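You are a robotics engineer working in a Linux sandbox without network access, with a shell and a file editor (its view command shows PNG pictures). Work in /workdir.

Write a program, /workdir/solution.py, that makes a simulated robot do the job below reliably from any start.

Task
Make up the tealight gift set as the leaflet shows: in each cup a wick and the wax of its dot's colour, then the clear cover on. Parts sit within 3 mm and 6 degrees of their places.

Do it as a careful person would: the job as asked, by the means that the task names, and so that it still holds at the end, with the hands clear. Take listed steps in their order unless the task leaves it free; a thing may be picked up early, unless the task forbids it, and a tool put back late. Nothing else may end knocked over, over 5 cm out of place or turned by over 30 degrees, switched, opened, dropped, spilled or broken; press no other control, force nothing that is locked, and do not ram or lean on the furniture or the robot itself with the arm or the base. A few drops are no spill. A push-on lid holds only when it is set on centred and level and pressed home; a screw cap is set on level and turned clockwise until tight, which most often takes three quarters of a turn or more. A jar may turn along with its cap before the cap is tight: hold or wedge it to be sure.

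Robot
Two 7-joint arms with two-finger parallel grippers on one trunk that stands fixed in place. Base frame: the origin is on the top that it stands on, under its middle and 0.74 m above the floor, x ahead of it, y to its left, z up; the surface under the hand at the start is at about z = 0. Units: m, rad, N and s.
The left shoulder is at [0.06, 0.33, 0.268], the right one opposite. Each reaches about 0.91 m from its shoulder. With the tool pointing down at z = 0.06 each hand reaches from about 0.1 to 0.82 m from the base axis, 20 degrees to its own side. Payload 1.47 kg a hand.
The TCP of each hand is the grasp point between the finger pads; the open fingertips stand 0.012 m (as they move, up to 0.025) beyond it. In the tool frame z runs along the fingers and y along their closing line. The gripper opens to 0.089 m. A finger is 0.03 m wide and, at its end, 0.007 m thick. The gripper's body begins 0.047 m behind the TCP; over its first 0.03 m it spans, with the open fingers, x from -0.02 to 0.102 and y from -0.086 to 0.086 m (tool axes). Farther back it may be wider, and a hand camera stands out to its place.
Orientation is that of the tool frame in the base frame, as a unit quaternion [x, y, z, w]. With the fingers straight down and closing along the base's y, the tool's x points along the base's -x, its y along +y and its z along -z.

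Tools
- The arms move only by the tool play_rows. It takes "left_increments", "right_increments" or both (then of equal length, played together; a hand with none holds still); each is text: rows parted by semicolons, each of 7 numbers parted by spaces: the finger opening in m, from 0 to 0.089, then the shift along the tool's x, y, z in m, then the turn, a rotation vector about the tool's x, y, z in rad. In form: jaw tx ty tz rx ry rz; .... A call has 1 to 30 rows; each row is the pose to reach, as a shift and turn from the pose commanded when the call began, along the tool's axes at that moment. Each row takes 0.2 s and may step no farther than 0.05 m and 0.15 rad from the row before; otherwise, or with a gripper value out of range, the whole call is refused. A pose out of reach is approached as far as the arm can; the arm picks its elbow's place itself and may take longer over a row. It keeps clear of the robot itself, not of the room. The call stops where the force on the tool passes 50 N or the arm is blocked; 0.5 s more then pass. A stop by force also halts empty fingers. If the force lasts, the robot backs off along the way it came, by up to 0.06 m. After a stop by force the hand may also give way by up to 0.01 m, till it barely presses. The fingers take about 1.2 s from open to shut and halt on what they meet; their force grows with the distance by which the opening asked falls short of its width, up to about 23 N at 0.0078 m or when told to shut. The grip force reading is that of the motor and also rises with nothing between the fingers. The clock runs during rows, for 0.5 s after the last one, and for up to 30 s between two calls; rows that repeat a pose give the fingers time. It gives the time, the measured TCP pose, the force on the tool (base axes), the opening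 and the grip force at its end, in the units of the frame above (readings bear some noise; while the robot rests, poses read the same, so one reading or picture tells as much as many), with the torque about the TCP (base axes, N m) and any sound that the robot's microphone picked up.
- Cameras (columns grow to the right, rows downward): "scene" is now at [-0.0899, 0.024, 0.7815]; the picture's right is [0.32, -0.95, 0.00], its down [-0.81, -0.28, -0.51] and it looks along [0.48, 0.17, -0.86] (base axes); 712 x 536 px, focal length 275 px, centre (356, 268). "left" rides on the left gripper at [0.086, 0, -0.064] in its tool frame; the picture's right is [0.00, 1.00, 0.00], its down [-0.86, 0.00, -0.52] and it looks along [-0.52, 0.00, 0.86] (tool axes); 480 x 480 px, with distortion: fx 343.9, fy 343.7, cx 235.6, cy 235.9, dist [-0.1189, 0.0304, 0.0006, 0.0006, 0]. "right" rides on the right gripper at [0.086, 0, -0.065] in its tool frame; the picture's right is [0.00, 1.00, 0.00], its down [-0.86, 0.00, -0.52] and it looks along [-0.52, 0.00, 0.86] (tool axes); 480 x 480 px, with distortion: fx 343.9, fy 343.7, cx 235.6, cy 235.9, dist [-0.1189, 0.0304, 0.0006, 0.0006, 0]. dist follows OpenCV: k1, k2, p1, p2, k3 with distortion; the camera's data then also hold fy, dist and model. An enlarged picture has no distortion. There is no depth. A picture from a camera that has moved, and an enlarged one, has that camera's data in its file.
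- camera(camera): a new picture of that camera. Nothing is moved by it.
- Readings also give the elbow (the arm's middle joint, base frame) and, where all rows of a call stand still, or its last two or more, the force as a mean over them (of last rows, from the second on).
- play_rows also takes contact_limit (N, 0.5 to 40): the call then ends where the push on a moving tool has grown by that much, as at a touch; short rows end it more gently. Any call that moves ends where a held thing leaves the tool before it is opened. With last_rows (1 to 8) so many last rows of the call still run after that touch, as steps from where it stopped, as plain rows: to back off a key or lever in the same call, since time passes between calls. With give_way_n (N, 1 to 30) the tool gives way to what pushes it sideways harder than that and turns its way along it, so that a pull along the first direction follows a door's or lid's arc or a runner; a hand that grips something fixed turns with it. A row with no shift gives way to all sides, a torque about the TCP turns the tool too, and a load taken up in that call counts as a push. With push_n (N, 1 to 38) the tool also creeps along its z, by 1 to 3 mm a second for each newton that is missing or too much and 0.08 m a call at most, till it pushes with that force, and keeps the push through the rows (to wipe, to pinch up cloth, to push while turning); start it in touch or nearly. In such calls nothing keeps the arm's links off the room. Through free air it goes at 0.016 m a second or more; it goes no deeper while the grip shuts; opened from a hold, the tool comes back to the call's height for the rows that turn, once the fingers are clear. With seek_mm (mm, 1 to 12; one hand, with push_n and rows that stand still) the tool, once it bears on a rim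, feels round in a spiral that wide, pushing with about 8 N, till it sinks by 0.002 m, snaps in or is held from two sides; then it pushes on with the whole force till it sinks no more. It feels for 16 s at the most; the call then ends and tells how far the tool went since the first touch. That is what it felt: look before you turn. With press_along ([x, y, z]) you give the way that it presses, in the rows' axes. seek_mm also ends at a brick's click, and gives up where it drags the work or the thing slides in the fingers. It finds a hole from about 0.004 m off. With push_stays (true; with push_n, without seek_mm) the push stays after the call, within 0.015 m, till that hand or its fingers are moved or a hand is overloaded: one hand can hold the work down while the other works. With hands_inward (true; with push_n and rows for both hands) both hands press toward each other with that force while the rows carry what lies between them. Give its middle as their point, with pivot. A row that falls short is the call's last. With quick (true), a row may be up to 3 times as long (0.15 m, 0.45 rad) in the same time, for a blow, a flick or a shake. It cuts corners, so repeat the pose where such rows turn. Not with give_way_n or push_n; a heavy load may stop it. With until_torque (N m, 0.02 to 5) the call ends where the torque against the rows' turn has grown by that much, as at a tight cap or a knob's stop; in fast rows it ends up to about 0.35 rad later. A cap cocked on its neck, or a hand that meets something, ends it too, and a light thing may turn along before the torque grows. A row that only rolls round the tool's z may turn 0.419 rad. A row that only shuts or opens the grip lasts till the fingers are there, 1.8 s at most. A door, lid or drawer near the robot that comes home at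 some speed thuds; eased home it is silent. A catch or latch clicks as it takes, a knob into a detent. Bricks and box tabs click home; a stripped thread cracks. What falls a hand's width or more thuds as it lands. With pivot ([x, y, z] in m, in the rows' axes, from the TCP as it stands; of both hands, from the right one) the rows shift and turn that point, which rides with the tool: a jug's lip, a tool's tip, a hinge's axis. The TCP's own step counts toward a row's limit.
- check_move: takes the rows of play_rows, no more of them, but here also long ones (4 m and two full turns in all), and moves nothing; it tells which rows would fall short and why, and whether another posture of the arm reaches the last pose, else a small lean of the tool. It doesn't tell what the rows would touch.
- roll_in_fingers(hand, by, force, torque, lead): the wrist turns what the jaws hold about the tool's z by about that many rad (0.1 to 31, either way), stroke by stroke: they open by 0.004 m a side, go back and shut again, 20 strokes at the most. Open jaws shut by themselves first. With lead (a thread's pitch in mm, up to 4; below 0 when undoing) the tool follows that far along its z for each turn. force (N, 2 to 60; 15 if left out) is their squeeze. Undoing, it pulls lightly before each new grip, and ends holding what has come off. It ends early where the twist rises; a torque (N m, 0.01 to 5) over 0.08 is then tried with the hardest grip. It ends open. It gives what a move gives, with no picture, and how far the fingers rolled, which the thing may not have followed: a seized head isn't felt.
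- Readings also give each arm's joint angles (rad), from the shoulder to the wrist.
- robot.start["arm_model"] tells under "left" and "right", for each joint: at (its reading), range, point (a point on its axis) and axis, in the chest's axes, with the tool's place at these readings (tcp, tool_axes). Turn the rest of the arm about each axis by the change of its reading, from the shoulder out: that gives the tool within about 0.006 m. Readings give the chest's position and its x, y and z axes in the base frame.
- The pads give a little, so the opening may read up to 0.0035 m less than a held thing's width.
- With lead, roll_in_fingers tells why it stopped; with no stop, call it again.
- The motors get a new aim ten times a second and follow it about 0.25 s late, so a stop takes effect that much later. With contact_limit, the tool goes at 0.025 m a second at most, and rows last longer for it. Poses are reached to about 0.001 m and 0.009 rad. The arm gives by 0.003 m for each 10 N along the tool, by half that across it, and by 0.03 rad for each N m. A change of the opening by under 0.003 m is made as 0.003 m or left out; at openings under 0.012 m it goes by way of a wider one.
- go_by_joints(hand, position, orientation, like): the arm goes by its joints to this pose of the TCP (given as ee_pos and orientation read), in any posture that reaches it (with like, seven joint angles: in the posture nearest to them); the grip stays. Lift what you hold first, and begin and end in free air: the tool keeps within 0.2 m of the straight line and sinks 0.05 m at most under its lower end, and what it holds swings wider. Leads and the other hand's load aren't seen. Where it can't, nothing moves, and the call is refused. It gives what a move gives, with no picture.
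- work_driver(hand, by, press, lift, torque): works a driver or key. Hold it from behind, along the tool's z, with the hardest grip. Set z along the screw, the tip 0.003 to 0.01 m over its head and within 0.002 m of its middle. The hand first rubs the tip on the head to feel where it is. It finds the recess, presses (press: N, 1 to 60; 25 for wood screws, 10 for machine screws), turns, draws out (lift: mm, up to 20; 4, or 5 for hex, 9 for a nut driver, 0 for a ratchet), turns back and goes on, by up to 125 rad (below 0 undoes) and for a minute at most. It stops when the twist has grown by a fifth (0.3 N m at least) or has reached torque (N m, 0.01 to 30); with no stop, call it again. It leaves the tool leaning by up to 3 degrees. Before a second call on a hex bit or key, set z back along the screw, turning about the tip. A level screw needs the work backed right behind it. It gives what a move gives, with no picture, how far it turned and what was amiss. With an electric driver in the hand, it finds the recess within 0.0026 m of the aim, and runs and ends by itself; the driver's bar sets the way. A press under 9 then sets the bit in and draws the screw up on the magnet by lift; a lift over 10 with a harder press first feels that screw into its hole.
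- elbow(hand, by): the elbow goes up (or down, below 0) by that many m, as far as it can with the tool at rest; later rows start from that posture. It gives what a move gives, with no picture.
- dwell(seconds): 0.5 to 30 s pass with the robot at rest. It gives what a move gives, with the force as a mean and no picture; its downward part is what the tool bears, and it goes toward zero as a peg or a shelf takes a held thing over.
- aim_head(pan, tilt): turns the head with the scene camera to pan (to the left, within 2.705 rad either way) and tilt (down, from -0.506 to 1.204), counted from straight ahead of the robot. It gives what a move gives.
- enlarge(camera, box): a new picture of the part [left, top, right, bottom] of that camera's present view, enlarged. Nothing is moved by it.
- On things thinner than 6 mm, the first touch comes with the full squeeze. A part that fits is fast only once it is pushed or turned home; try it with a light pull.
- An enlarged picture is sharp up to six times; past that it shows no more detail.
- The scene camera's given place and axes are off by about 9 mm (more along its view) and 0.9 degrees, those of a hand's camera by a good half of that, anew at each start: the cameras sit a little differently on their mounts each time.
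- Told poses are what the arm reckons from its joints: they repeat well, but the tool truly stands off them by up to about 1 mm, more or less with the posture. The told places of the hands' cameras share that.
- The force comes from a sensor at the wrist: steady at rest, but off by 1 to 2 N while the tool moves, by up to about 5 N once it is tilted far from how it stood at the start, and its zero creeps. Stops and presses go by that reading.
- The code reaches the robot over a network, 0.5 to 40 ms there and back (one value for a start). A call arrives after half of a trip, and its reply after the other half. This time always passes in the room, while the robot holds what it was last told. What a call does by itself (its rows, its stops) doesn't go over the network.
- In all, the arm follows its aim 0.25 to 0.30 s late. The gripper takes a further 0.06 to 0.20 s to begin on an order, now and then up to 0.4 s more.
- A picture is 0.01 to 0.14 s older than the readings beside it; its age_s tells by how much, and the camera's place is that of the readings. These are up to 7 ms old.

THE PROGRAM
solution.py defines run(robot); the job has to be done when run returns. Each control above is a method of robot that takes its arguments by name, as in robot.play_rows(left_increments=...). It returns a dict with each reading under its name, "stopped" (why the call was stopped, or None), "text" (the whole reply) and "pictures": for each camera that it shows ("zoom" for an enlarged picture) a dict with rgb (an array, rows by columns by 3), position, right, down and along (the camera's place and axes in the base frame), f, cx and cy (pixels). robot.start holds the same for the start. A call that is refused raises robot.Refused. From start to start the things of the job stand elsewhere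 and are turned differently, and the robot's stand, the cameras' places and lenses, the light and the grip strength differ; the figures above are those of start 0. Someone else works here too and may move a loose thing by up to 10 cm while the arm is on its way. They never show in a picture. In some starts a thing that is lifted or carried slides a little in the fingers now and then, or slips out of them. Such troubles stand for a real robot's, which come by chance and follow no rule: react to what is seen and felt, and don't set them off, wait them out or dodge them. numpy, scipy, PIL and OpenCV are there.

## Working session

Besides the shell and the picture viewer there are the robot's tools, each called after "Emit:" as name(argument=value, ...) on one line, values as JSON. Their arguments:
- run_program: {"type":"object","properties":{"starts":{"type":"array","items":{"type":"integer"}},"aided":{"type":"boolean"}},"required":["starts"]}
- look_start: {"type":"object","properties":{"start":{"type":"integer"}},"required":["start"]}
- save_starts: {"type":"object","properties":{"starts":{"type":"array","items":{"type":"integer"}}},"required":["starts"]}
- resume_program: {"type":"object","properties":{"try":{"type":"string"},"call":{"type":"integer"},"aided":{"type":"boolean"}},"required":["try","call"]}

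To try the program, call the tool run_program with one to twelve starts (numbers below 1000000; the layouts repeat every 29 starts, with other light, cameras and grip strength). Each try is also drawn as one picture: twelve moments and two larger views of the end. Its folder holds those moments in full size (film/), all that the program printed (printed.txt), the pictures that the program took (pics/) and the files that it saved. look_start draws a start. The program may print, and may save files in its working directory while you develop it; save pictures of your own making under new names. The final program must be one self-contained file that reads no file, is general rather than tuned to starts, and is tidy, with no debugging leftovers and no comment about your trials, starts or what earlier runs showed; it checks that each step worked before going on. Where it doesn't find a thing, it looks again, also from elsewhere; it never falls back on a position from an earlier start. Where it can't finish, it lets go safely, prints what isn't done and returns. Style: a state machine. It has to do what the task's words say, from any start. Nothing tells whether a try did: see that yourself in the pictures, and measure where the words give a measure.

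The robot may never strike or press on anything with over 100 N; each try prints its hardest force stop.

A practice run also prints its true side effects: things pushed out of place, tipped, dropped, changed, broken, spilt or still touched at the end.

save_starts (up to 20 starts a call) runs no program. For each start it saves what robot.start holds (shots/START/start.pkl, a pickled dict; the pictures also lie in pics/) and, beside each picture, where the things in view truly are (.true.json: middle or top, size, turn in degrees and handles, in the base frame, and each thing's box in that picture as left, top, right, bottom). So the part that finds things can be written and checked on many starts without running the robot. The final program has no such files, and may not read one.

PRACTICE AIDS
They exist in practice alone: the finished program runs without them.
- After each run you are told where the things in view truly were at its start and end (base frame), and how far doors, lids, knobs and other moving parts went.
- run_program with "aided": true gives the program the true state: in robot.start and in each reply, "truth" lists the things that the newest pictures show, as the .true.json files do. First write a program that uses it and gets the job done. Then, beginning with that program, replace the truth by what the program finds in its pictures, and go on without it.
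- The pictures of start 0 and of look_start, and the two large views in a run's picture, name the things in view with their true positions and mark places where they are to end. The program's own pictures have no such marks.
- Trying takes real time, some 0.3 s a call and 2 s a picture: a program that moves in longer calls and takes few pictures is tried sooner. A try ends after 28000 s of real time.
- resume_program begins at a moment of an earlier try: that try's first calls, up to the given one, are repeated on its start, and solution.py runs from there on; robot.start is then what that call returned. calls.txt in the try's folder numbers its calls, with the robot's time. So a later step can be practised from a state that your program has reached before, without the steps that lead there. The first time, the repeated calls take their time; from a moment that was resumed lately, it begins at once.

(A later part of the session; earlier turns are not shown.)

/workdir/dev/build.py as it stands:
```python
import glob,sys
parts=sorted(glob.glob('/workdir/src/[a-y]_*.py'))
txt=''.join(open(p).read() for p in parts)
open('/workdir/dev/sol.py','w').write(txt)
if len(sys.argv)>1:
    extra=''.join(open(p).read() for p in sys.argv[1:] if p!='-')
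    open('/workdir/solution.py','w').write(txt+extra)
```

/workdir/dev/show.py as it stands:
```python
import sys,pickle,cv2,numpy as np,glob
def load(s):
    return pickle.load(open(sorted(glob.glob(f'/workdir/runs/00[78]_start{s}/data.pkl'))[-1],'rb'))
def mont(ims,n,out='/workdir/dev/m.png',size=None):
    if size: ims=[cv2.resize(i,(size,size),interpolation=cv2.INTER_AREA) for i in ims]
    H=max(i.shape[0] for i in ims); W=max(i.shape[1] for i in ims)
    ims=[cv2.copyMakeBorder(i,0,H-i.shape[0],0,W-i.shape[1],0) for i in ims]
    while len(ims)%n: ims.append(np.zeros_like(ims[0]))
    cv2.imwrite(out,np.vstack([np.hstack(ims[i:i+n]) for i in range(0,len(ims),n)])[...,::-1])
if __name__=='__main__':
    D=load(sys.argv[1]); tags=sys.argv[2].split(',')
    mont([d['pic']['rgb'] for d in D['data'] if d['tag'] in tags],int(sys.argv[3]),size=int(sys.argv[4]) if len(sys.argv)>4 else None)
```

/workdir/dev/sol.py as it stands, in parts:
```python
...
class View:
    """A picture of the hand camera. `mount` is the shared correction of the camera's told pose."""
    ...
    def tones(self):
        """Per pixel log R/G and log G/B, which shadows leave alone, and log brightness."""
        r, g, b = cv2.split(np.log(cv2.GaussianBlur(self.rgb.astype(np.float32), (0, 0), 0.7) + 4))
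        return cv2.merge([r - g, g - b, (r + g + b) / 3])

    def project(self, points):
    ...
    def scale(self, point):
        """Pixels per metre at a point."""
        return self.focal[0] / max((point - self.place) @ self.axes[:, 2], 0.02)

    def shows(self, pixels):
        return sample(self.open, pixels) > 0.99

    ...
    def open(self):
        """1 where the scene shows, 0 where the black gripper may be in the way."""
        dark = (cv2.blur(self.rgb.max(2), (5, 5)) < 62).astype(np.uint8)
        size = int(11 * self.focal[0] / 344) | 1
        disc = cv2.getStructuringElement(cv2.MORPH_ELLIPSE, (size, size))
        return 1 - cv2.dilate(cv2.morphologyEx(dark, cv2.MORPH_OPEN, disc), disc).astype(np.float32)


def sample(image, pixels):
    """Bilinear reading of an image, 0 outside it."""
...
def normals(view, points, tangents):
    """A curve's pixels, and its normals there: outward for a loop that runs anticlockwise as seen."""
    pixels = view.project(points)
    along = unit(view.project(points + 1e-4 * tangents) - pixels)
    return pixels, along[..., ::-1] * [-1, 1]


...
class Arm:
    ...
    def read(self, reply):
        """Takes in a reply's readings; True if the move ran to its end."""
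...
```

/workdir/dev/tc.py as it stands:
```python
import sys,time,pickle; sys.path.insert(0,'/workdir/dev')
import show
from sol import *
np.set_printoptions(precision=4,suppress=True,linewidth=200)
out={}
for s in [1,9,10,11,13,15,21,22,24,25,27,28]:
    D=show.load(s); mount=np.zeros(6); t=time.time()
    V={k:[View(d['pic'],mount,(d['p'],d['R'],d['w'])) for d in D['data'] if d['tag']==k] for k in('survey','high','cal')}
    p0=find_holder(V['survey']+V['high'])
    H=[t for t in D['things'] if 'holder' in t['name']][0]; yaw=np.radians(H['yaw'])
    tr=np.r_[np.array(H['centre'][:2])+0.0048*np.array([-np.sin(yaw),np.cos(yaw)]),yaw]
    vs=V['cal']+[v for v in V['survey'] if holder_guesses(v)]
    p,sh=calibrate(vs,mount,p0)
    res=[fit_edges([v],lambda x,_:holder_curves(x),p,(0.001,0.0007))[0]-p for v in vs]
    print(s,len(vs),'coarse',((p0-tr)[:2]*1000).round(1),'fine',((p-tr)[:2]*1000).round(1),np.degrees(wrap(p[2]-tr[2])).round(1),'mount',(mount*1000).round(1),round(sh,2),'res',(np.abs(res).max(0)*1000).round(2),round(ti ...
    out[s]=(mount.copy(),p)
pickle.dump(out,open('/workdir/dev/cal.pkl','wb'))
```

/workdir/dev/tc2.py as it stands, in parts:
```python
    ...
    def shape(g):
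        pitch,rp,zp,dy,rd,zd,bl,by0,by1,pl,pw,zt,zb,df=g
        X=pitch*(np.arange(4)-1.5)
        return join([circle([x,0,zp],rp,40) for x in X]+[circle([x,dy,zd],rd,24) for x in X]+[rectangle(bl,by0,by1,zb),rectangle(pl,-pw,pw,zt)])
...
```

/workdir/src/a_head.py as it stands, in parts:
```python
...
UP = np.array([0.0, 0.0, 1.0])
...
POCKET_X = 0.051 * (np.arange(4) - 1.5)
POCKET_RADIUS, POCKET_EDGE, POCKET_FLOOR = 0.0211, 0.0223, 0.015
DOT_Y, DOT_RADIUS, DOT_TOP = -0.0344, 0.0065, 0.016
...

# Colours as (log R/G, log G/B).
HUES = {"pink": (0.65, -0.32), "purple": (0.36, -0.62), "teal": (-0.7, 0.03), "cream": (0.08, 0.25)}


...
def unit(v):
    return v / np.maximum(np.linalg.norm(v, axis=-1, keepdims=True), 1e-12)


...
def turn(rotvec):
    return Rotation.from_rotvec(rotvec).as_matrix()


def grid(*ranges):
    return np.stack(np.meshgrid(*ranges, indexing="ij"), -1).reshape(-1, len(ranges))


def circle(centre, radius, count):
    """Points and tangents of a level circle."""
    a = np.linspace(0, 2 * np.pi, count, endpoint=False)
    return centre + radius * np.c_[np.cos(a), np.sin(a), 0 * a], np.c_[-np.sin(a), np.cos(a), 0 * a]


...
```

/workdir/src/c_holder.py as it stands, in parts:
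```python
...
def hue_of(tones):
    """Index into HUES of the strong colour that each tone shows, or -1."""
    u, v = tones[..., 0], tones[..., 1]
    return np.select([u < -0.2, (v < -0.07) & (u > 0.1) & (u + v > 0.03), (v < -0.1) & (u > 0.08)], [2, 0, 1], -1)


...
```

Emit:
run_program(starts=[20,8], aided=true)

```text
start 20: the program ran to its end; ended at 367 s after 321 calls; force stops 0; side effects: none; picture: runs/009_start20/film.png
truly, at the start (base frame, m): tealight holder middle [0.288, 0.164, 0.012], turned -170.0 degrees; deep metal cup middle [0.366, 0.303, 0.01], turned 121.0 degrees; waxed wick middle [0.254, 0.542, 0.028], turned -144.0 degrees; pressed wax blank middle [0.292, 0.023, 0.021], turned 168.0 degrees; deep metal cup middle [0.267, 0.413, 0.019], turned 109.0 degrees; pressed wax blank middle [0.256, -0.121, 0.021], turned 89.0 degrees; deep metal cup middle [0.359, 0.377, 0.019], turned 92.0 degrees; pressed wax blank middle [0.326, -0.121, 0.021], turned 89.0 degrees; deep metal cup middle [0.331, 0.5, 0.019], turned 25.0 degrees; pressed wax blank middle [0.309, -0.05, 0.021], turned 54.0 degrees; clear cover middle [0.407, -0.082, 0.032], turned -91.0 degrees; wax board middle [0.331, -0.081, 0.005], turned -91.0 degrees; gift set leaflet middle [0.577, 0.212, 0.133], turned -91.0 degrees; folded teal t-shirt middle [0.379, -0.379, 0.029], turned -89.0 degrees; folded teal t-shirt middle [0.396, -0.374, 0.009], turned -91.0 degrees; cup board middle [0.317, 0.448, 0.005], turned -88.0 degrees
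truly, at the end (base frame, m): tealight holder middle [0.288, 0.164, 0.012], turned -170.0 degrees; deep metal cup middle [0.365, 0.172, 0.026], turned 128.0 degrees; pressed wax blank middle [0.214, 0.144, 0.031], turned 175.0 degrees; deep metal cup middle [0.264, 0.154, 0.026], turned 127.0 degrees; waxed wick middle [0.315, 0.163, 0.035], turned -129.0 degrees; pressed wax blank middle [0.365, 0.172, 0.031], turned 99.0 degrees; deep metal cup middle [0.395, 0.447, 0.019], turned 83.0 degrees; pressed wax blank middle [0.315, 0.162, 0.028], turned 100.0 degrees; deep metal cup middle [0.214, 0.145, 0.026], turned 34.0 degrees; pressed wax blank middle [0.264, 0.153, 0.031], turned 64.0 degrees; clear cover middle [0.289, 0.159, 0.039], turned 10.0 degrees; wax board middle [0.331, -0.081, 0.005], turned -91.0 degrees; gift set leaflet middle [0.577, 0.212, 0.133], turned -91.0 degrees; cup board middle [0.317, 0.448, 0.005], turned -88.0 degrees
[ 0.2895  0.1581 -2.9645] [ 0.0001 -0.0033  0.0065 -0.0023  0.0091  0.0022] 0.8197074010327022
tip 0.5 [0.301, 0.42, 0.028] 0
tip 0.75 [0.303, 0.394, 0.013] 99

start 8: the program ran to its end; ended at 367 s after 319 calls; force stops 0; side effects: none; picture: runs/009_start8/film.png
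truly, at the start (base frame, m): tealight holder middle [0.343, 0.151, 0.012], turned 42.0 degrees; deep metal cup middle [0.292, 0.377, 0.019], turned -84.0 degrees; pressed wax blank middle [0.285, 0.011, 0.021], turned 1.0 degrees; deep metal cup middle [0.377, 0.302, 0.01], turned -93.0 degrees; pressed wax blank middle [0.25, -0.125, 0.021], turned 90.0 degrees; deep metal cup middle [0.279, 0.444, 0.019], turned 92.0 degrees; pressed wax blank middle [0.32, -0.125, 0.021], turned 90.0 degrees; deep metal cup middle [0.369, 0.453, 0.019], turned 85.0 degrees; waxed wick middle [0.441, 0.34, 0.019], turned 107.0 degrees; pressed wax blank middle [0.315, -0.06, 0.021], turned -143.0 degrees; clear cover middle [0.401, -0.085, 0.032], turned -90.0 degrees; gift set leaflet middle [0.584, 0.196, 0.133], turned -89.0 degrees; wax board middle [0.325, -0.085, 0.005], turned -90.0 degrees; folded teal t-shirt middle [0.379, -0.379, 0.029], turned -89.0 degrees; cup board middle [0.329, 0.454, 0.005], turned -95.0 degrees; folded teal t-shirt middle [0.396, -0.374, 0.009], turned -91.0 degrees
truly, at the end (base frame, m): tealight holder middle [0.343, 0.151, 0.012], turned 42.0 degrees; deep metal cup middle [0.32, 0.138, 0.026], turned -42.0 degrees; waxed wick middle [0.321, 0.138, 0.038], turned -144.0 degrees; pressed wax blank middle [0.396, 0.206, 0.031], turned 43.0 degrees; deep metal cup middle [0.283, 0.103, 0.026], turned -51.0 degrees; pressed wax blank middle [0.283, 0.103, 0.031], turned 132.0 degrees; deep metal cup middle [0.359, 0.172, 0.026], turned 136.0 degrees; pressed wax blank middle [0.321, 0.138, 0.031], turned 132.0 degrees; deep metal cup middle [0.396, 0.206, 0.026], turned -55.0 degrees; pressed wax blank middle [0.359, 0.171, 0.031],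 turned -100.0 degrees; clear cover middle [0.34, 0.154, 0.039], turned 42.0 degrees; gift set leaflet middle [0.584, 0.196, 0.133], turned -89.0 degrees; wax board middle [0.325, -0.085, 0.005], turned -90.0 degrees; cup board middle [0.329, 0.454, 0.005], turned -95.0 degrees
[0.3392 0.1548 0.7355] [-0.0032 -0.0014 -0.0038  0.0081  0.0013 -0.0014] 0.7547935103244838
tip 0.5 [0.3, 0.419, 0.028] 0
tip 0.75 [0.301, 0.42, 0.028] 0
tip 0.95 [0.307, 0.397, 0.013] 99
```

```bash
cd /workdir; grep -v -e '^at pick' -e '^open' -e '^above' -e '^lifted' runs/009_start8/log.txt | cut -c1-230; echo; grep -e '^down' -e '^cup' -e 'tilted' runs/009_start20/log.txt | cut -c1-200; python3 - <<'E'
import sys,pickle; sys.path.insert(0,'dev')
from show import *
D=pickle.load(open('runs/009_start8/data.pkl','rb'))['data']
print(D[-12]['pic']['rgb'].shape)
def g(t): return [d['pic']['rgb'] for d in D if d['tag']==t]
mont([g('cup held')[0]]+[g('cup high')[i] for i in(0,2)]+[g('cup low')[2],g('cup done')[2]]+[g('wick held')[0]]+[g('wick high')[0],g('wick low')[0],g('wick done')[0],g('tilt')[1]]+[g('wax held')[0]]+[g('wax high')[i] for i in(0,1)]+[g('wax low')[1],g('wax done')[1]],5,size=400)
mont(g('cover held')+g('cover side')+g('cover high')+g('cover low')+g('cover done'),3,out='dev/m2.png')
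E
```

```text
gripped | p [0.3769 0.3018 0.036 ] w 0.0403 15.6 F [ 0.2 -0.1  0.1] stop None []
down [0.5 0.  6. ] | p [0.2829 0.1034 0.0575] w 0.0403 16.0 F [ 0.2  0.3 -0.1] stop stopped in row 6 (left hand): the force on the tool changed by as much as was asked; the commanded pose now lies on the row's line, as far along a
cup [0.2824 0.1035 0.0345] [('lder', [0.343, 0.151, 0.012], 0), (' cup', [0.283, 0.103, 0.026], 0)]
gripped | p [0.2914 0.3773 0.0445] w 0.0403 17.2 F [0.1 0.1 0. ] stop None []
down [0.7 0.1 2.2] | p [0.3196 0.1384 0.0532] w 0.0403 17.4 F [ 1.6 -0.1 -0.7] stop stopped in row 8 (left hand): the force on the tool changed by as much as was asked; the commanded pose now lies on the row's line, as far along a
cup [0.3196 0.1385 0.0345] [('lder', [0.343, 0.151, 0.012], 0), (' cup', [0.32, 0.138, 0.026], 0)]
gripped | p [0.279  0.4441 0.0455] w 0.0403 16.6 F [-0.1 -0.2  0.2] stop None []
down [0.3 0.1 6.5] | p [0.3572 0.1733 0.0585] w 0.0403 16.3 F [ 0.5 -1.2  0.4] stop stopped in row 6 (left hand): the force on the tool changed by as much as was asked; the commanded pose now lies on the row's line, as far along a
cup [0.3569 0.1732 0.0345] [('lder', [0.343, 0.151, 0.012], 0), (' cup', [0.359, 0.172, 0.026], 0)]
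gripped | p [0.369  0.4528 0.0447] w 0.0403 24.2 F [0.2 0.1 0. ] stop None []
down [ 0.3 -0.  -2.2] | p [0.396  0.2063 0.049 ] w 0.04 24.3 F [-0.1  0.   0.3] stop stopped in row 9 (left hand): the force on the tool changed by as much as was asked; the commanded pose now lies on the row's line, as far along 
cup [0.3959 0.2062 0.0345] [('lder', [0.343, 0.151, 0.012], 0), (' cup', [0.396, 0.206, 0.026], 0)]
gripped | p [0.4393 0.3437 0.0506] w 0.0023 24.4 F [ 0.  -0.2  0.2] stop None []
tilted 0.5 | p [0.3058 0.3994 0.0603] w 0.0023 24.6 F [-0.1  0.4 -0.4] stop None []
gripped | p [0.2992 0.4232 0.0605] w 0.0023 24.2 F [-0.1 -0.2  0.3] stop None []
tilted 0.75 | p [0.3102 0.3893 0.0565] w 0.0 22.9 F [-0.1  0.4 -0.2] stop None []
gripped | p [0.3003 0.4235 0.0599] w 0.0023 24.8 F [ 0.1 -0.1  0.2] stop None []
tilted 0.95 | p [0.3117 0.3827 0.0489] w 0.0023 24.2 F [-0.2  0.5 -0.5] stop None []
gripped | p [0.2885 0.5366 0.0605] w 0.0023 24.6 F [ 0.3  0.  -0.2] stop None []
down [ 0.1 -0.1  1.9] | p [0.3209 0.1373 0.0699] w 0.0023 24.4 F [-0.2  0.2  0. ] stop stopped in row 14 (left hand): the force on the tool changed by as much as was asked; the commanded pose now lies on the row's line, as far alo
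wick [0.3203 0.1377 0.0545] [('lder', [0.343, 0.151, 0.012], 0), (' cup', [0.32, 0.138, 0.026], 0), ('wick', [0.321, 0.137, 0.038], 0)]
gripped | p [ 0.2495 -0.1252  0.0537] w 0.0359 16.3 F [0.1 0.  0.1] stop None []
down [ 0.6 -0.5  1.9] | p [0.2828 0.1024 0.0631] w 0.0359 16.9 F [-0.1 -0.2  1.4] stop stopped in row 23 (left hand): the force on the tool changed by as much as was asked; the commanded pose now lies on the row's line, as far alo
wax [0.2824 0.1035 0.0405] [('lder', [0.343, 0.151, 0.012], 0), (' cup', [0.283, 0.103, 0.026], 0), ('lank', [0.283, 0.103, 0.031], 0)]
gripped | p [ 0.3206 -0.125   0.05  ] w 0.0359 16.0 F [ 0.  -0.1  0.1] stop None []
down [0.2 0.9 2. ] | p [0.3209 0.139  0.0595] w 0.0359 16.6 F [-0.4 -0.2  0.6] stop stopped in row 22 (left hand): the force on the tool changed by as much as was asked; the commanded pose now lies on the row's line, as far along 
wax [0.3203 0.1377 0.0405] [('lder', [0.343, 0.151, 0.012], 0), (' cup', [0.32, 0.138, 0.026], 0), ('wick', [0.321, 0.138, 0.038], 0), ('lank', [0.321, 0.138, 0.031], 0)]
gripped | p [ 0.3148 -0.0604  0.0501] w 0.0359 16.4 F [-0.1 -0.3  0.1] stop None []
down [0.9 0.3 2. ] | p [0.3592 0.1718 0.0596] w 0.0359 15.9 F [ 0.1 -0.1  0.9] stop stopped in row 22 (left hand): the force on the tool changed by as much as was asked; the commanded pose now lies on the row's line, as far along 
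wax [0.3581 0.172  0.0405] [('lder', [0.343, 0.151, 0.012], 0), (' cup', [0.359, 0.172, 0.026], 0), ('lank', [0.359, 0.171, 0.031], 0)]
gripped | p [0.2845 0.0108 0.0466] w 0.0359 16.3 F [-0.1 -0.3  0.5] stop None []
down [ 0.4 -0.2  5.5] | p [0.3961 0.2056 0.0596] w 0.0359 16.2 F [ 0.1 -0.4  0.6] stop stopped in row 21 (left hand): the force on the tool changed by as much as was asked; the commanded pose now lies on the row's line, as far alo
wax [0.3959 0.2062 0.0405] [('lder', [0.343, 0.151, 0.012], 0), ('lank', [0.396, 0.206, 0.031], 0), (' cup', [0.396, 0.206, 0.026], 0)]
gripped | p [ 0.4005 -0.0852  0.0586] w 0.0536 16.2 F [-0.4 -0.3  0.1] stop None []
down 2 [ 0.4 -0.1  8.6] | p [0.3401 0.1545 0.0732] w 0.0536 15.9 F [-0.4 -0.1  0.6] stop stopped in row 5 (left hand): the force on the tool changed by as much as was asked; the commanded pose now lies on the row's line, as far al
down 4 [0.4 0.2 8.1] | p [0.3401 0.1548 0.0727] w 0.0536 16.5 F [ 0.   0.7 -0.2] stop stopped in row 3 (left hand): the force on the tool changed by as much as was asked; the commanded pose now lies on the row's line, as far along
down 8 [ 0.1 -0.   0.9] | p [0.3398 0.1546 0.0655] w 0.0536 16.3 F [-0.8  0.9  0.5] stop stopped in row 7 (left hand): the force on the tool changed by as much as was asked; the commanded pose now lies on the row's line, as far al
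[('older', [0.343, 0.151, 0.012], 0, 42.0), ('l cup', [0.32, 0.138, 0.026], 0, -42.0), (' wick', [0.321, 0.138, 0.038], 0, -144.0), ('blank', [0.396, 0.206, 0.031], 0, 43.0), ('l cup', [0.283, 0.103, 0.026], 0, -51.0), ('blank', [

down [ 0.6 -0.1  6.3] | p [0.365  0.1718 0.0578] w 0.0405 17.8 F [0.2 0.4 0.3] stop stopped in row 6 (left hand): the force on the tool changed by as much as was asked; the commanded pose now lies on 
cup [0.3648 0.1715 0.0345] [('lder', [0.288, 0.164, 0.012], 0), (' cup', [0.365, 0.173, 0.029], 11)]
down [ 1.5 -0.3 -3. ] | p [0.3158 0.1612 0.0492] w 0.0367 0.2 F [ 0.  -0.3  0.1] stop None []
cup [0.3148 0.1616 0.0345] [('lder', [0.288, 0.164, 0.012], 0)]
down [ 0.6 -0.6  7.7] | p [0.2649 0.1516 0.0601] w 0.0405 16.5 F [ 0.  -0.2  0.3] stop stopped in row 5 (left hand): the force on the tool changed by as much as was asked; the commanded pose now lies 
cup [0.2647 0.1519 0.0345] [('lder', [0.288, 0.164, 0.012], 0), (' cup', [0.264, 0.155, 0.026], 0)]
down [-0.3  0.   7.1] | p [0.2138 0.144  0.059 ] w 0.0401 24.6 F [-0.5  0.2  0.3] stop stopped in row 6 (left hand): the force on the tool changed by as much as was asked; the commanded pose now lies 
cup [0.2142 0.1446 0.0345] [('lder', [0.288, 0.164, 0.012], 0), (' cup', [0.214, 0.145, 0.026], 0)]
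tilted 0.5 | p [0.3073 0.4002 0.0602] w 0.0024 24.7 F [-0.4  0.3  0.3] stop None []
tilted 0.75 | p [0.3097 0.3889 0.0562] w 0.0024 24.3 F [-0.4  0.6  0.5] stop None []
down [-0.1 -0.1 -0.5] | p [0.3143 0.1628 0.068 ] w 0.0024 24.1 F [-0.3  0.3  1. ] stop stopped in row 15 (left hand): the force on the tool changed by as much as was asked; the commanded pose now lies
down [-0.2 -0.2  1.3] | p [0.2638 0.1529 0.0701] w 0.0024 24.7 F [-0.2  0.3  0.8] stop stopped in row 14 (left hand): the force on the tool changed by as much as was asked; the commanded pose now lies
down [ 0.7 -0.5  1.6] | p [0.3653 0.1715 0.0634] w 0.036 16.2 F [0.  0.4 1.4] stop stopped in row 22 (left hand): the force on the tool changed by as much as was asked; the commanded pose now lies on 
down [ 0.8 -0.5 -0.7] | p [0.3156 0.1626 0.0569] w 0.036 16.5 F [0.  0.4 1. ] stop stopped in row 24 (left hand): the force on the tool changed by as much as was asked; the commanded pose now lies on 
down [0.2 0.1 2.3] | p [0.2645 0.1536 0.0595] w 0.036 18.5 F [0.  0.2 1. ] stop stopped in row 22 (left hand): the force on the tool changed by as much as was asked; the commanded pose now lies on the
down [-0.3 -0.1  5.7] | p [0.2138 0.144  0.0596] w 0.0354 18.9 F [0.  0.8 1.1] stop stopped in row 20 (left hand): the force on the tool changed by as much as was asked; the commanded pose now lies on
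down 2 [ 0.2 -0.6 11.8] | p [0.2892 0.1574 0.0766] w 0.053 16.9 F [0.3 0.2 0.4] stop stopped in row 3 (left hand): the force on the tool changed by as much as was asked; the commanded pose now lies on
down 4 [-0.  -0.5 11.7] | p [0.289  0.1575 0.0765] w 0.053 16.6 F [-0.3  0.5  1. ] stop stopped in row 3 (left hand): the force on the tool changed by as much as was asked; the commanded pose now lies
down 8 [-0.  -0.8 11.4] | p [0.289  0.1572 0.0762] w 0.053 16.0 F [-0.1  0.2  0.5] stop stopped in row 4 (left hand): the force on the tool changed by as much as was asked; the commanded pose now lies
(480, 480, 3)
```

View /workdir/dev/m.png

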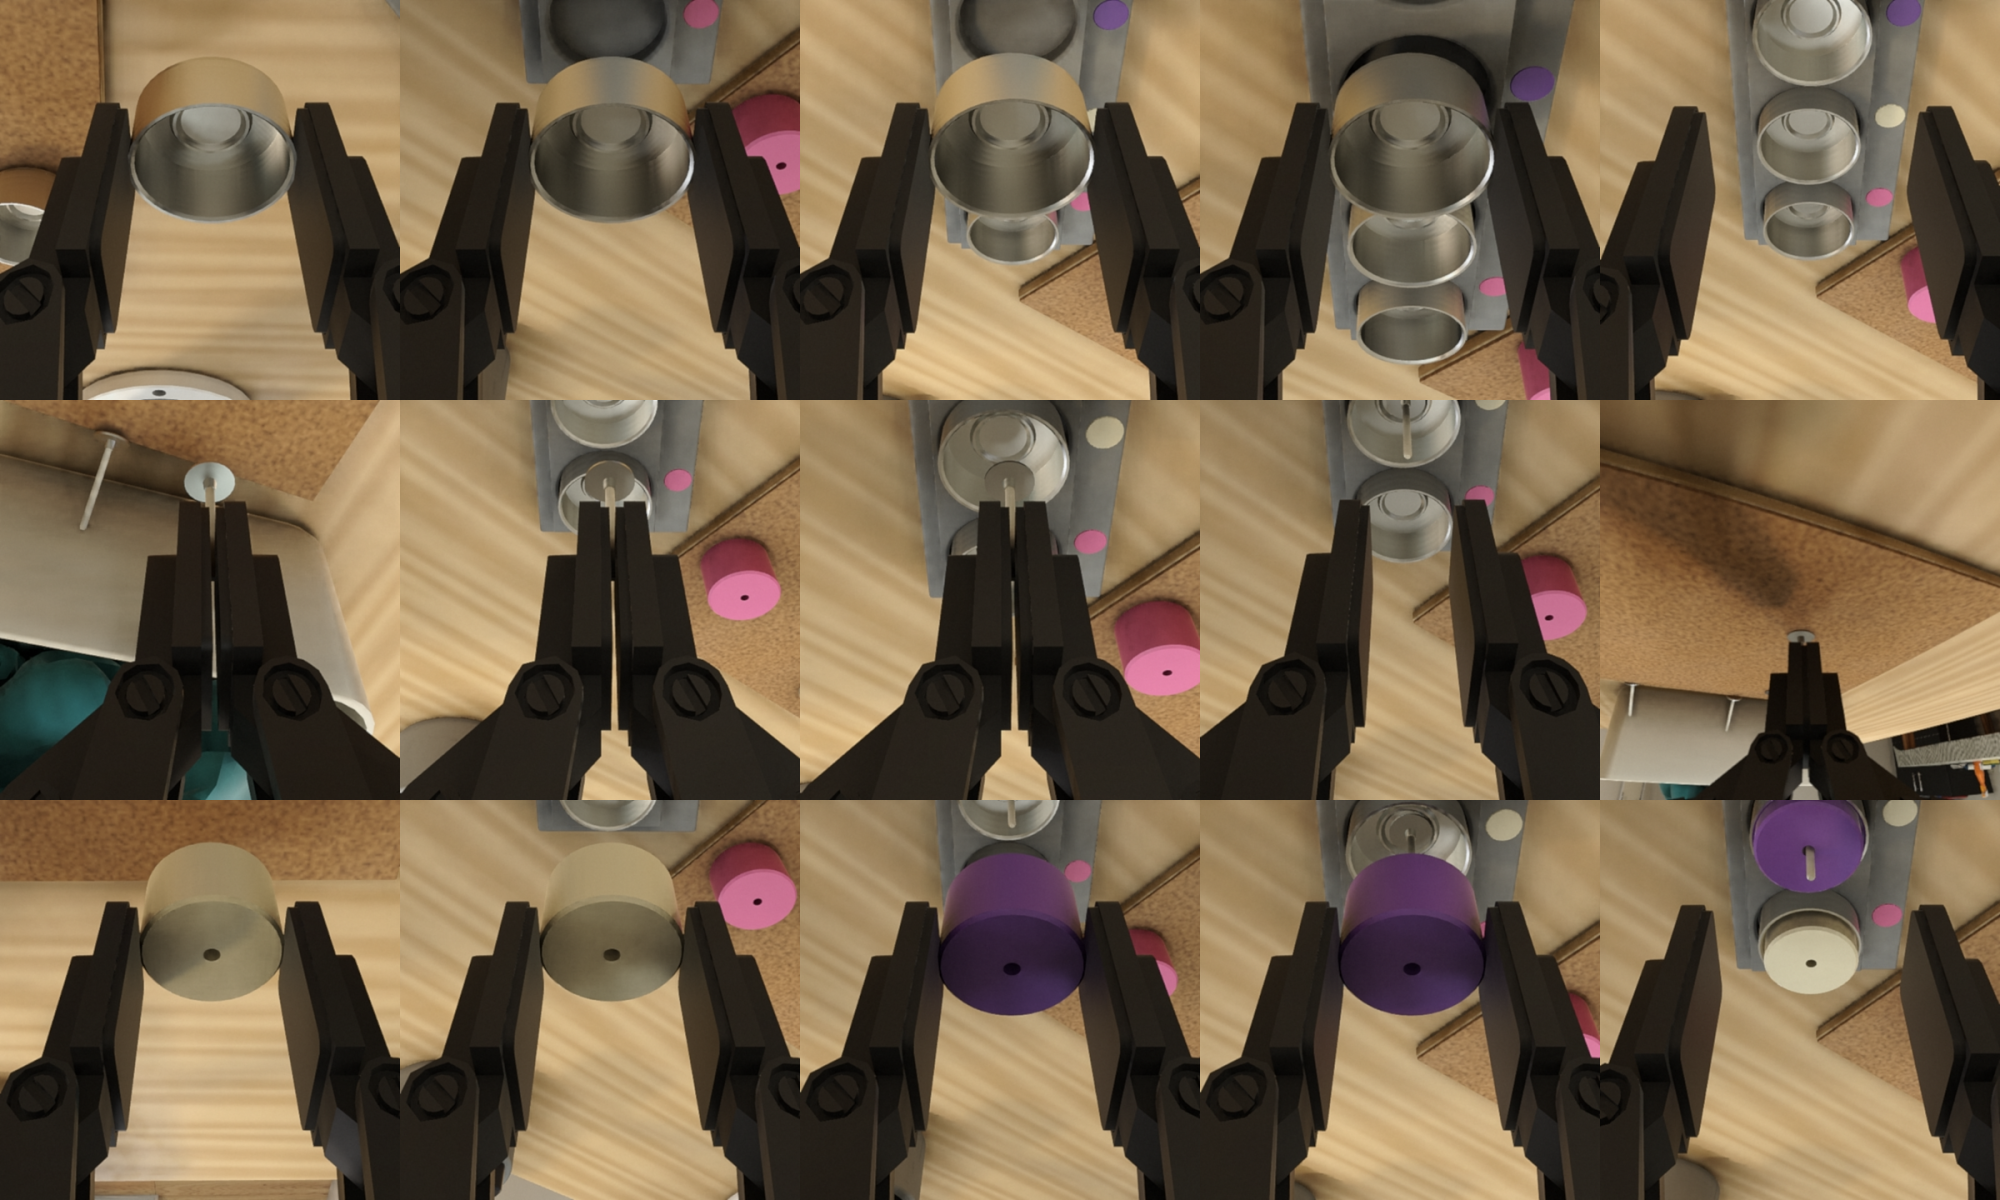

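View /workdir/dev/m2.png

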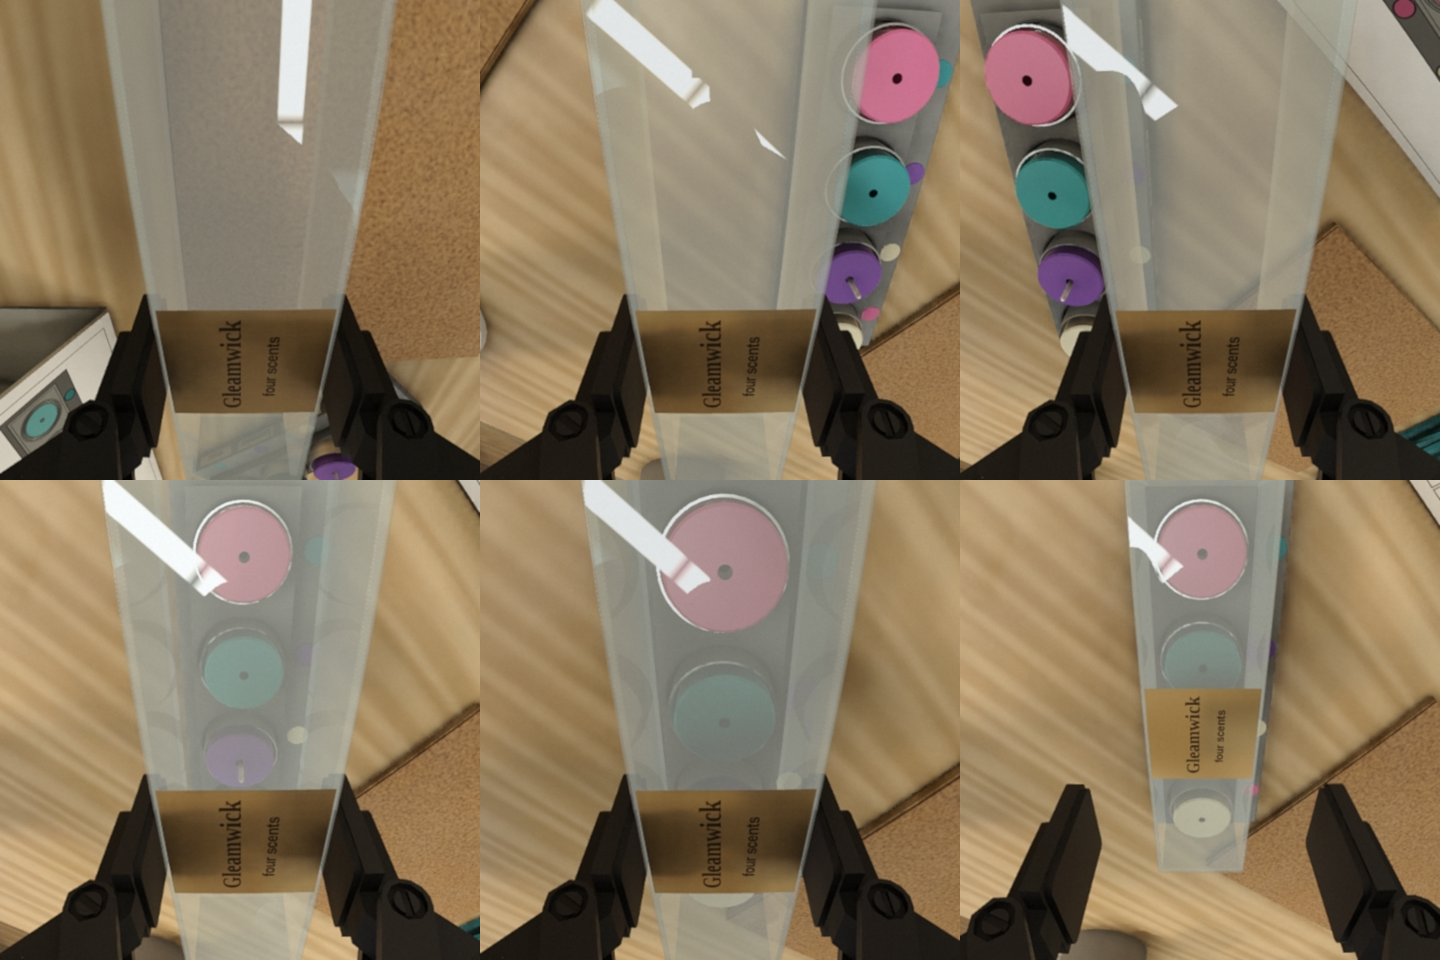

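```bash
cd /workdir; python3 - <<'E'
p='src/a_head.py'; t=open(p).read()
t=t.replace("0.0211, 0.0223, 0.015","0.0211, 0.0223, 0.016")
t=t.replace('''# Colours as (log R/G, log G/B).
HUES = {"pink": (0.65, -0.32), "purple": (0.36, -0.62), "teal": (-0.7, 0.03), "cream": (0.08, 0.25)}
''','''# Parts: half width and height. A wax goes by the name of its colour.
WAXES = ("pink", "purple", "teal", "cream")
SIZES = {"cup": (0.0205, 0.019), "wick": (0.00725, 0.038), "cover": (0.0265, 0.046),
         **{colour: (0.018, 0.024) for colour in WAXES}}
CUP_WALL, CUP_FLOOR = 0.001, 0.003
STEM_RADIUS, DISC_HEIGHT, HOLE_RADIUS = 0.0012, 0.0015, 0.002
COVER_HALF_LENGTH, LABEL_HALF_LENGTH = 0.1045, 0.026
BOARD_TOP = 0.009

WORK_AREA = np.array([[0.05, -0.36], [0.64, 0.80]])
''')
t+='''

def upright_along(axis):
    """The least turn that takes UP to each axis."""
    tilt = np.arccos(np.clip(axis[..., 2:], -1, 1))
    return turn(unit(np.cross(UP, axis) + [1e-9, 0, 0]) * tilt)


def tilted(tilts, count):
    """Axes of a part at each tilt, toward `count` directions."""
    tilt, way = grid(tilts, np.linspace(0, 2 * np.pi, count, endpoint=False)).T
    return upright_along(np.c_[np.sin(tilt) * np.cos(way), np.sin(tilt) * np.sin(way), np.cos(tilt)])


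@dataclass(eq=False)
class Part:
    """A part's pose: the middle of its underside, and axes with z its up and x the cover's length."""
    kind: str
    foot: np.ndarray
    axes: np.ndarray = field(default_factory=lambda: np.eye(3))
    score: float = 0.0

    @property
    def up(self):
        return self.axes[:, 2]

    @property
    def tilt(self):
        return np.arccos(np.clip(self.up[2], -1, 1))

    @property
    def top(self):
        return self.foot + self.up * SIZES[self.kind][1]

    @property
    def middle(self):
        return (self.foot + self.top) / 2

    def out_of(self, place, axes):
        """The same part, taken from the frame (place, axes) into the frame that this is given in."""
        return replace(self, foot=place + axes @ self.foot, axes=axes @ self.axes)

    def into(self, place, axes):
        return replace(self, foot=(self.foot - place) @ axes, axes=axes.T @ self.axes)


def foot_height(kind, rise):
    """Height of the foot over a part's lowest point; `rise` is the upward share of its axis."""
    radius, height = SIZES[kind]
    lean = np.sqrt(np.maximum(1 - rise ** 2, 0))
    return np.maximum(radius * lean, (STEM_RADIUS if kind == "wick" else radius) * lean - height * rise)
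'''
open(p,'w').write(t)
p='src/c_holder.py'; t=open(p).read()
t=t.replace("Index into HUES","Index into WAXES")
open(p,'w').write(t)
E
cat > src/d_parts.py <<'E'


# ---------------------------------------------------------------- finding cups and waxes

MAP_STEP = 0.0025
RANDOM = np.random.default_rng(0)


def table_cells(area, step=MAP_STEP):
    """A grid of table points (x, y) over the area [low corner, high corner]."""
    return np.stack(np.meshgrid(*(np.arange(a, b, step) for a, b in area.T), indexing="ij"), -1)


def flatten(view, image, cells, z):
    """An image of the view laid onto the level z, and where that is seen."""
    pixels = view.project(np.dstack([cells, np.full(cells.shape[:2], z)]))
    return sample(image, pixels), view.shows(pixels)


def peaks(scores, cells, spacing, least, count):
    best = (scores >= least) & (scores == ndimage.maximum_filter(scores, int(spacing / MAP_STEP) | 1))
    found = []
    for point in cells[best][np.argsort(-scores[best])]:
        if len(found) < count and all(np.linalg.norm(point - other) > spacing / 2 for other in found):
            found.append(point)
    return found


def evidence(view, kind):
    """An image that rises by 1 or more from the table to a part of this kind."""
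    if kind in WAXES[:3]:
        return cv2.blur((hue_of(view.tones) == WAXES.index(kind)).astype(np.float32), (3, 3))
    return (view.tones[..., 0] + view.tones[..., 1]) / -0.14


def round_spots(views, kind, area, count):
    """Table points where the views show a round patch that may be this kind of part."""
    cells = table_cells(area)
    radius = SIZES[kind][0]
    inner, outer = (radius - 0.008, radius + (0.007 if kind == "cup" else 0.012))
    total, weight = np.zeros((2,) + cells.shape[:2])
    for view in views:
        flat, seen = flatten(view, evidence(view, kind), cells, 0.023 if kind == "cup" else 0.018)
        flat = np.where(seen, flat, np.nan)
        for way in circle(0, 1, 12)[0][:, :2] / MAP_STEP:
            inside, outside = (ndimage.shift(flat, np.round(-way * r), order=0, cval=np.nan) for r in (inner, outer))
            known = np.isfinite(inside + outside)
            total += np.where(known, np.clip(inside - outside, -1, 1), 0)
            weight += known
    return peaks(total / (weight + 4), cells, 0.03, 0.35, count)


def rims(kind, feet, axes, eye, count=24):
    """Points, tangents and visibility of the upper and lower rim of cylinders, each rim as far as it is outline."""
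    radius, height = SIZES[kind]
    outward, along = (v @ axes.transpose(0, 2, 1) for v in circle(0, 1, count))
    up = axes[:, None, :, 2]
    low = feet[:, None] + radius * outward
    high = low + height * up
    side_seen = ((eye - low) * outward).sum(2) > 0
    return ((high, along, side_seen != (((eye - high) * up).sum(2) > 0)),
            (low, along, side_seen != (((eye - low) * up).sum(2) < 0)))


def outline_contrast(view, image, kind, feet, axes, gap):
    """Sum of the evidence's fall across each pose's outline, and the number of points seen."""
    high, low = rims(kind, feet, axes, view.place)
    if kind == "cup":
        facing = ((view.place - high[0][:, :1]) * axes[:, None, :, 2]).sum(2) > 0.03
        points, tangents, visible = high[0], high[1], np.broadcast_to(facing, high[2].shape)
    else:
        points, tangents, visible = (np.concatenate(pair, 1) for pair in zip(high, low))
    pixels, across = normals(view, points, tangents)
    across *= np.sign(((pixels - pixels.mean(1, keepdims=True)) * across).sum(2, keepdims=True))
    across *= gap * view.scale(feet[0])
    seen = visible & view.shows(pixels + across)
    fall = np.clip(sample(image, pixels - across) - sample(image, pixels + across), -1, 2.5)
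    return (np.where(fall > 1, 0.9 + 0.1 * fall, fall) * seen).sum(1), seen.sum(1)


def hole_darkness(view, feet, axes):
    """How clearly a wax's hole shows in the middle of its top, from 0 to 1; and whether it is in sight."""
    tops = feet + axes[:, :, 2] * SIZES["cream"][1]
    ring = view.project(tops[:, None] + circle(0, 0.006, 6)[0] @ axes.transpose(0, 2, 1))
    light = np.ascontiguousarray(view.tones[..., 2])
    depth = sample(light, ring).min(1) - sample(light, view.project(tops))
    seen = view.shows(ring).all(1) & ((unit(view.place - tops) * axes[:, :, 2]).sum(1) > 0.3)
    return np.clip(depth / 0.6, 0, 1) * seen, seen


def afloat(kind, feet, axes):
    """By how much poses sink into the table or hang above a board."""
    lowest = feet[:, 2] - foot_height(kind, axes[:, 2, 2])
    return np.maximum(np.abs(lowest - BOARD_TOP / 2) - BOARD_TOP / 2 - 0.0015, 0)


def climb(kind, score, feet, axes, rounds, pivot=0.7):
    """Random search for the best pose. Each round is (sampling gap, shift, turn) and keeps the best few."""
    lever = SIZES[kind][1] * pivot
    for gap, shift, twist in rounds:
        best = np.argsort(-score(feet, axes, gap))[:12].repeat(30)
        noise = RANDOM.normal(size=(2, len(best), 3)) * RANDOM.random((len(best), 1))
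        noise[:, ::30] = 0
        held = feet[best] + axes[best, :, 2] * lever + noise[0] * shift
        axes = turn(noise[1] * twist) @ axes[best]
        feet = held - axes[:, :, 2] * lever
    scores = score(feet, axes, rounds[-1][0])
    return Part(kind, feet[scores.argmax()], axes[scores.argmax()], scores.max())


def resting(kind, spot, reach, step, axes, pivot):
    """Poses on the table or on a board, with the point `pivot` of the way up the axis near the spot."""
    offsets = grid(*[np.arange(-reach, reach + 1e-6, step)] * 2, [0, BOARD_TOP])
    feet = -axes[:, :, 2] * SIZES[kind][1] * pivot + np.r_[spot, 0]
    feet[:, 2] = foot_height(kind, axes[:, 2, 2])
    return (feet[:, None] + offsets).reshape(-1, 3), axes.repeat(len(offsets), 0)


def facing_views(views, spot):
    return [view for view in views if view.shows(view.project(circle(np.r_[spot, 0.02], 0.015, 6)[0])).sum() >= 3]


def fit_round(views, kind, spot):
    """The pose of a loose cup or wax near a spot, with a score of about 1 for a sure find."""
    views = facing_views(views, spot)
    images = [evidence(view, kind) for view in views]

    def score(feet, axes, gap):
        total, weight = np.zeros(len(feet)), np.full(len(feet), 4.0)
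        for view, image in zip(views, images):
            fall, seen = outline_contrast(view, image, kind, feet, axes, gap)
            total, weight = total + fall, weight + seen
            if kind != "cup":
                dark, seen = hole_darkness(view, feet, axes)
                total, weight = total + 6 * dark, weight + 6 * seen
        return total / weight - 40 * afloat(kind, feet, axes) - 0.03 * np.sqrt(np.abs(1 - axes[:, 2, 2]))

    axes = np.concatenate([[np.eye(3)], tilted([0.4], 8), tilted([np.pi / 2], 12)])
    feet, axes = resting(kind, spot, 0.009, 0.003, axes, 1 if kind == "cup" else 0.5)
    rounds = [(0.004, 0.003, 0.2), (0.003, 0.002, 0.15), (0.002, 0.0015, 0.1), (0.0015, 0.001, 0.06),
              (0.001, 0.0007, 0.04), (0.001, 0.0005, 0.03), (0.001, 0.0003, 0.02)]
    return climb(kind, score, feet, axes, rounds)
E
cat > dev/tp.py <<'E'
import sys,time,pickle; sys.path.insert(0,'/workdir/dev')
import show
from sol import *
np.set_printoptions(precision=1,suppress=True,linewidth=200)
C=pickle.load(open('dev/cal.pkl','rb'))
for s in [int(a) for a in sys.argv[1:]] or C:
    D=show.load(s); mount=C[s][0]; t=time.time()
    V=[View(d['pic'],mount,None) for d in D['data'] if d['tag'] in('survey','high')]
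    line=f'{s}: '
    for kind in ('cup',)+WAXES:
        T=[x for x in D['things'] if ('metal cup' if kind=='cup' else 'blank') in x['name']]
        P=sorted([fit_round(V,kind,sp) for sp in round_spots(V,kind,WORK_AREA,8 if kind in('cup','cream') else 3)],key=lambda p:-p.score)
        line+=f'\n   {kind}: ' if kind in('cup','pink') else f' {kind}: '
        for p in P[:6 if kind=='cup' else 2]:
            x=min(T,key=lambda x:np.linalg.norm(p.middle-x['centre'])); e=np.linalg.norm(p.middle-x['centre'])*1000
            line+=f"{p.score:.2f}"+(f"(e{e:.1f} t{np.degrees(p.tilt):.0f}/{x['tilt']}) " if e<25 else '(X) ')
    print(line,round(time.time()-t,1))
E
python3 dev/build.py; python3 dev/tc.py >/dev/null; python3 dev/tp.py
```

```text
1: 
   cup: 1.10(e1.3 t2/0) 1.09(e1.3 t3/0) 1.08(e1.3 t2/0) 1.05(e1.3 t3/0) 0.99(X) 0.98(X) 
   pink: 0.51(e4.0 t22/0)  purple: 0.44(e1.4 t28/28)  teal: 0.55(X) 0.52(e1.2 t8/0)  cream: 1.04(e2.6 t5/0) 1.04(e1.0 t28/28)  18.6
9: 
   cup: 1.08(e1.3 t3/0) 1.06(e1.2 t3/0) 1.04(X) 1.04(e1.4 t1/0) 0.99(e1.8 t2/0) 0.97(X) 
   pink: 0.56(e2.0 t17/22)  purple: 0.55(e2.8 t19/22)  teal: 0.62(e2.9 t9/0) 0.33(X)  cream: 1.07(e2.4 t3/0) 1.04(e1.7 t22/22)  19.0
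10: 
   cup: 1.10(e1.8 t1/0) 1.10(e2.2 t4/0) 1.08(e1.8 t1/0) 1.02(X) 1.00(e1.8 t25/24) 0.98(X) 
   pink: 0.51(e1.3 t7/0)  purple: 0.52(e2.6 t10/0)  teal: 0.64(e3.1 t9/0) 0.55(X)  cream: 1.06(e2.2 t0/0) 1.01(e2.6 t7/0)  12.0
11: 
   cup: 1.10(e2.1 t2/0) 1.10(e1.9 t1/0) 1.06(e2.5 t3/0) 1.03(X) 1.02(X) 0.98(e2.0 t20/20) 
   pink: 0.51(e2.6 t25/29)  purple: 0.55(e2.7 t1/0)  teal: 0.65(e2.6 t14/0) 0.54(X)  cream: 1.06(e2.1 t5/0) 1.05(e2.2 t3/0)  11.3
13: 
   cup: 1.11(e1.1 t2/0) 1.05(e1.9 t2/0) 1.04(e1.5 t1/0) 1.04(X) 0.98(e1.2 t22/23) 0.98(X) 
   pink: 0.56(e2.8 t28/24)  purple: 0.46(e3.2 t26/29)  teal: 0.60(e3.6 t11/0) 0.26(X)  cream: 1.07(e2.6 t0/0) 1.05(e2.6 t29/29)  11.2
15: 
   cup: 1.10(e0.6 t1/0) 1.06(e0.9 t3/0) 1.06(e0.8 t2/0) 1.02(X) 1.00(e0.8 t3/0) 0.99(X) 
   pink: 0.53(e2.6 t10/0) 0.50(e2.6 t4/0)  purple: 0.49(e1.5 t6/0)  teal: 0.62(e1.1 t16/17) 0.25(X)  cream: 1.08(e2.1 t14/17) 1.02(e2.9 t6/0)  12.8
21: 
   cup: 1.10(e1.8 t3/0) 1.09(e1.7 t3/0) 1.06(e1.3 t5/0) 1.04(e1.7 t1/0) 0.99(X) 0.96(X) 
   pink: 0.52(e2.7 t2/0)  purple: 0.57(e2.4 t11/0)  teal: 0.59(e2.6 t5/0) 0.54(X)  cream: 1.04(e1.9 t6/0) 1.03(e1.4 t3/0)  10.7
22: 
   cup: 1.08(e1.0 t2/0) 1.04(X) 1.03(X) 1.02(e1.6 t2/0) 1.00(e1.4 t18/18) 0.98(e1.6 t27/27) 
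   pink: 0.48(e1.4 t2/0) 0.12(X)  purple: 0.51(e1.3 t8/0)  teal: 0.59(X) 0.52(e2.2 t3/0)  cream: 1.05(e2.1 t1/0) 1.04(e3.2 t8/0)  14.6
24: 
   cup: 1.09(e2.2 t2/0) 1.08(e1.6 t3/0) 1.08(e2.3 t3/0) 1.07(e1.8 t3/0) 1.05(X) 1.01(X) 
   pink: 0.45(e2.2 t1/0)  purple: 0.54(e2.8 t7/0)  teal: 0.62(e2.0 t6/0) 0.35(X)  cream: 1.08(e2.2 t3/0) 1.05(e2.2 t2/0)  13.5
25: 
   cup: 1.11(e1.4 t4/0) 1.10(e1.3 t2/0) 1.09(e1.4 t2/0) 1.05(e1.5 t3/0) 1.04(X) 0.93(X) 
   pink: 0.50(e2.3 t5/0)  purple: 0.48(e2.8 t35/30)  teal: 0.58(e8.1 t5/0) 0.27(X)  cream: 1.05(e1.0 t0/0) 0.97(e1.6 t28/30)  15.2
27: 
   cup: 1.09(e1.3 t2/0) 1.06(X) 1.06(e1.2 t2/0) 1.05(e1.8 t2/0) 1.04(X) 1.03(e2.0 t1/0) 
   pink: 0.50(e2.6 t8/0)  purple: 0.53(e2.8 t10/0)  teal: 0.54(e2.4 t12/0) 0.35(X)  cream: 1.07(e3.6 t8/0) 1.06(e1.9 t4/0)  20.8
28: 
   cup: 1.08(e2.6 t1/0) 1.04(X) 1.03(X) 1.01(e3.2 t5/0) 0.94(e3.0 t2/0) 0.87(e4.0 t27/28) 
   pink: 0.48(e3.7 t7/0)  purple: 0.42(e1.9 t13/0)  teal: 0.64(e4.5 t7/0) 0.35(X)  cream: 1.06(e3.7 t1/0) 1.05(e3.7 t3/0)  20.5
```

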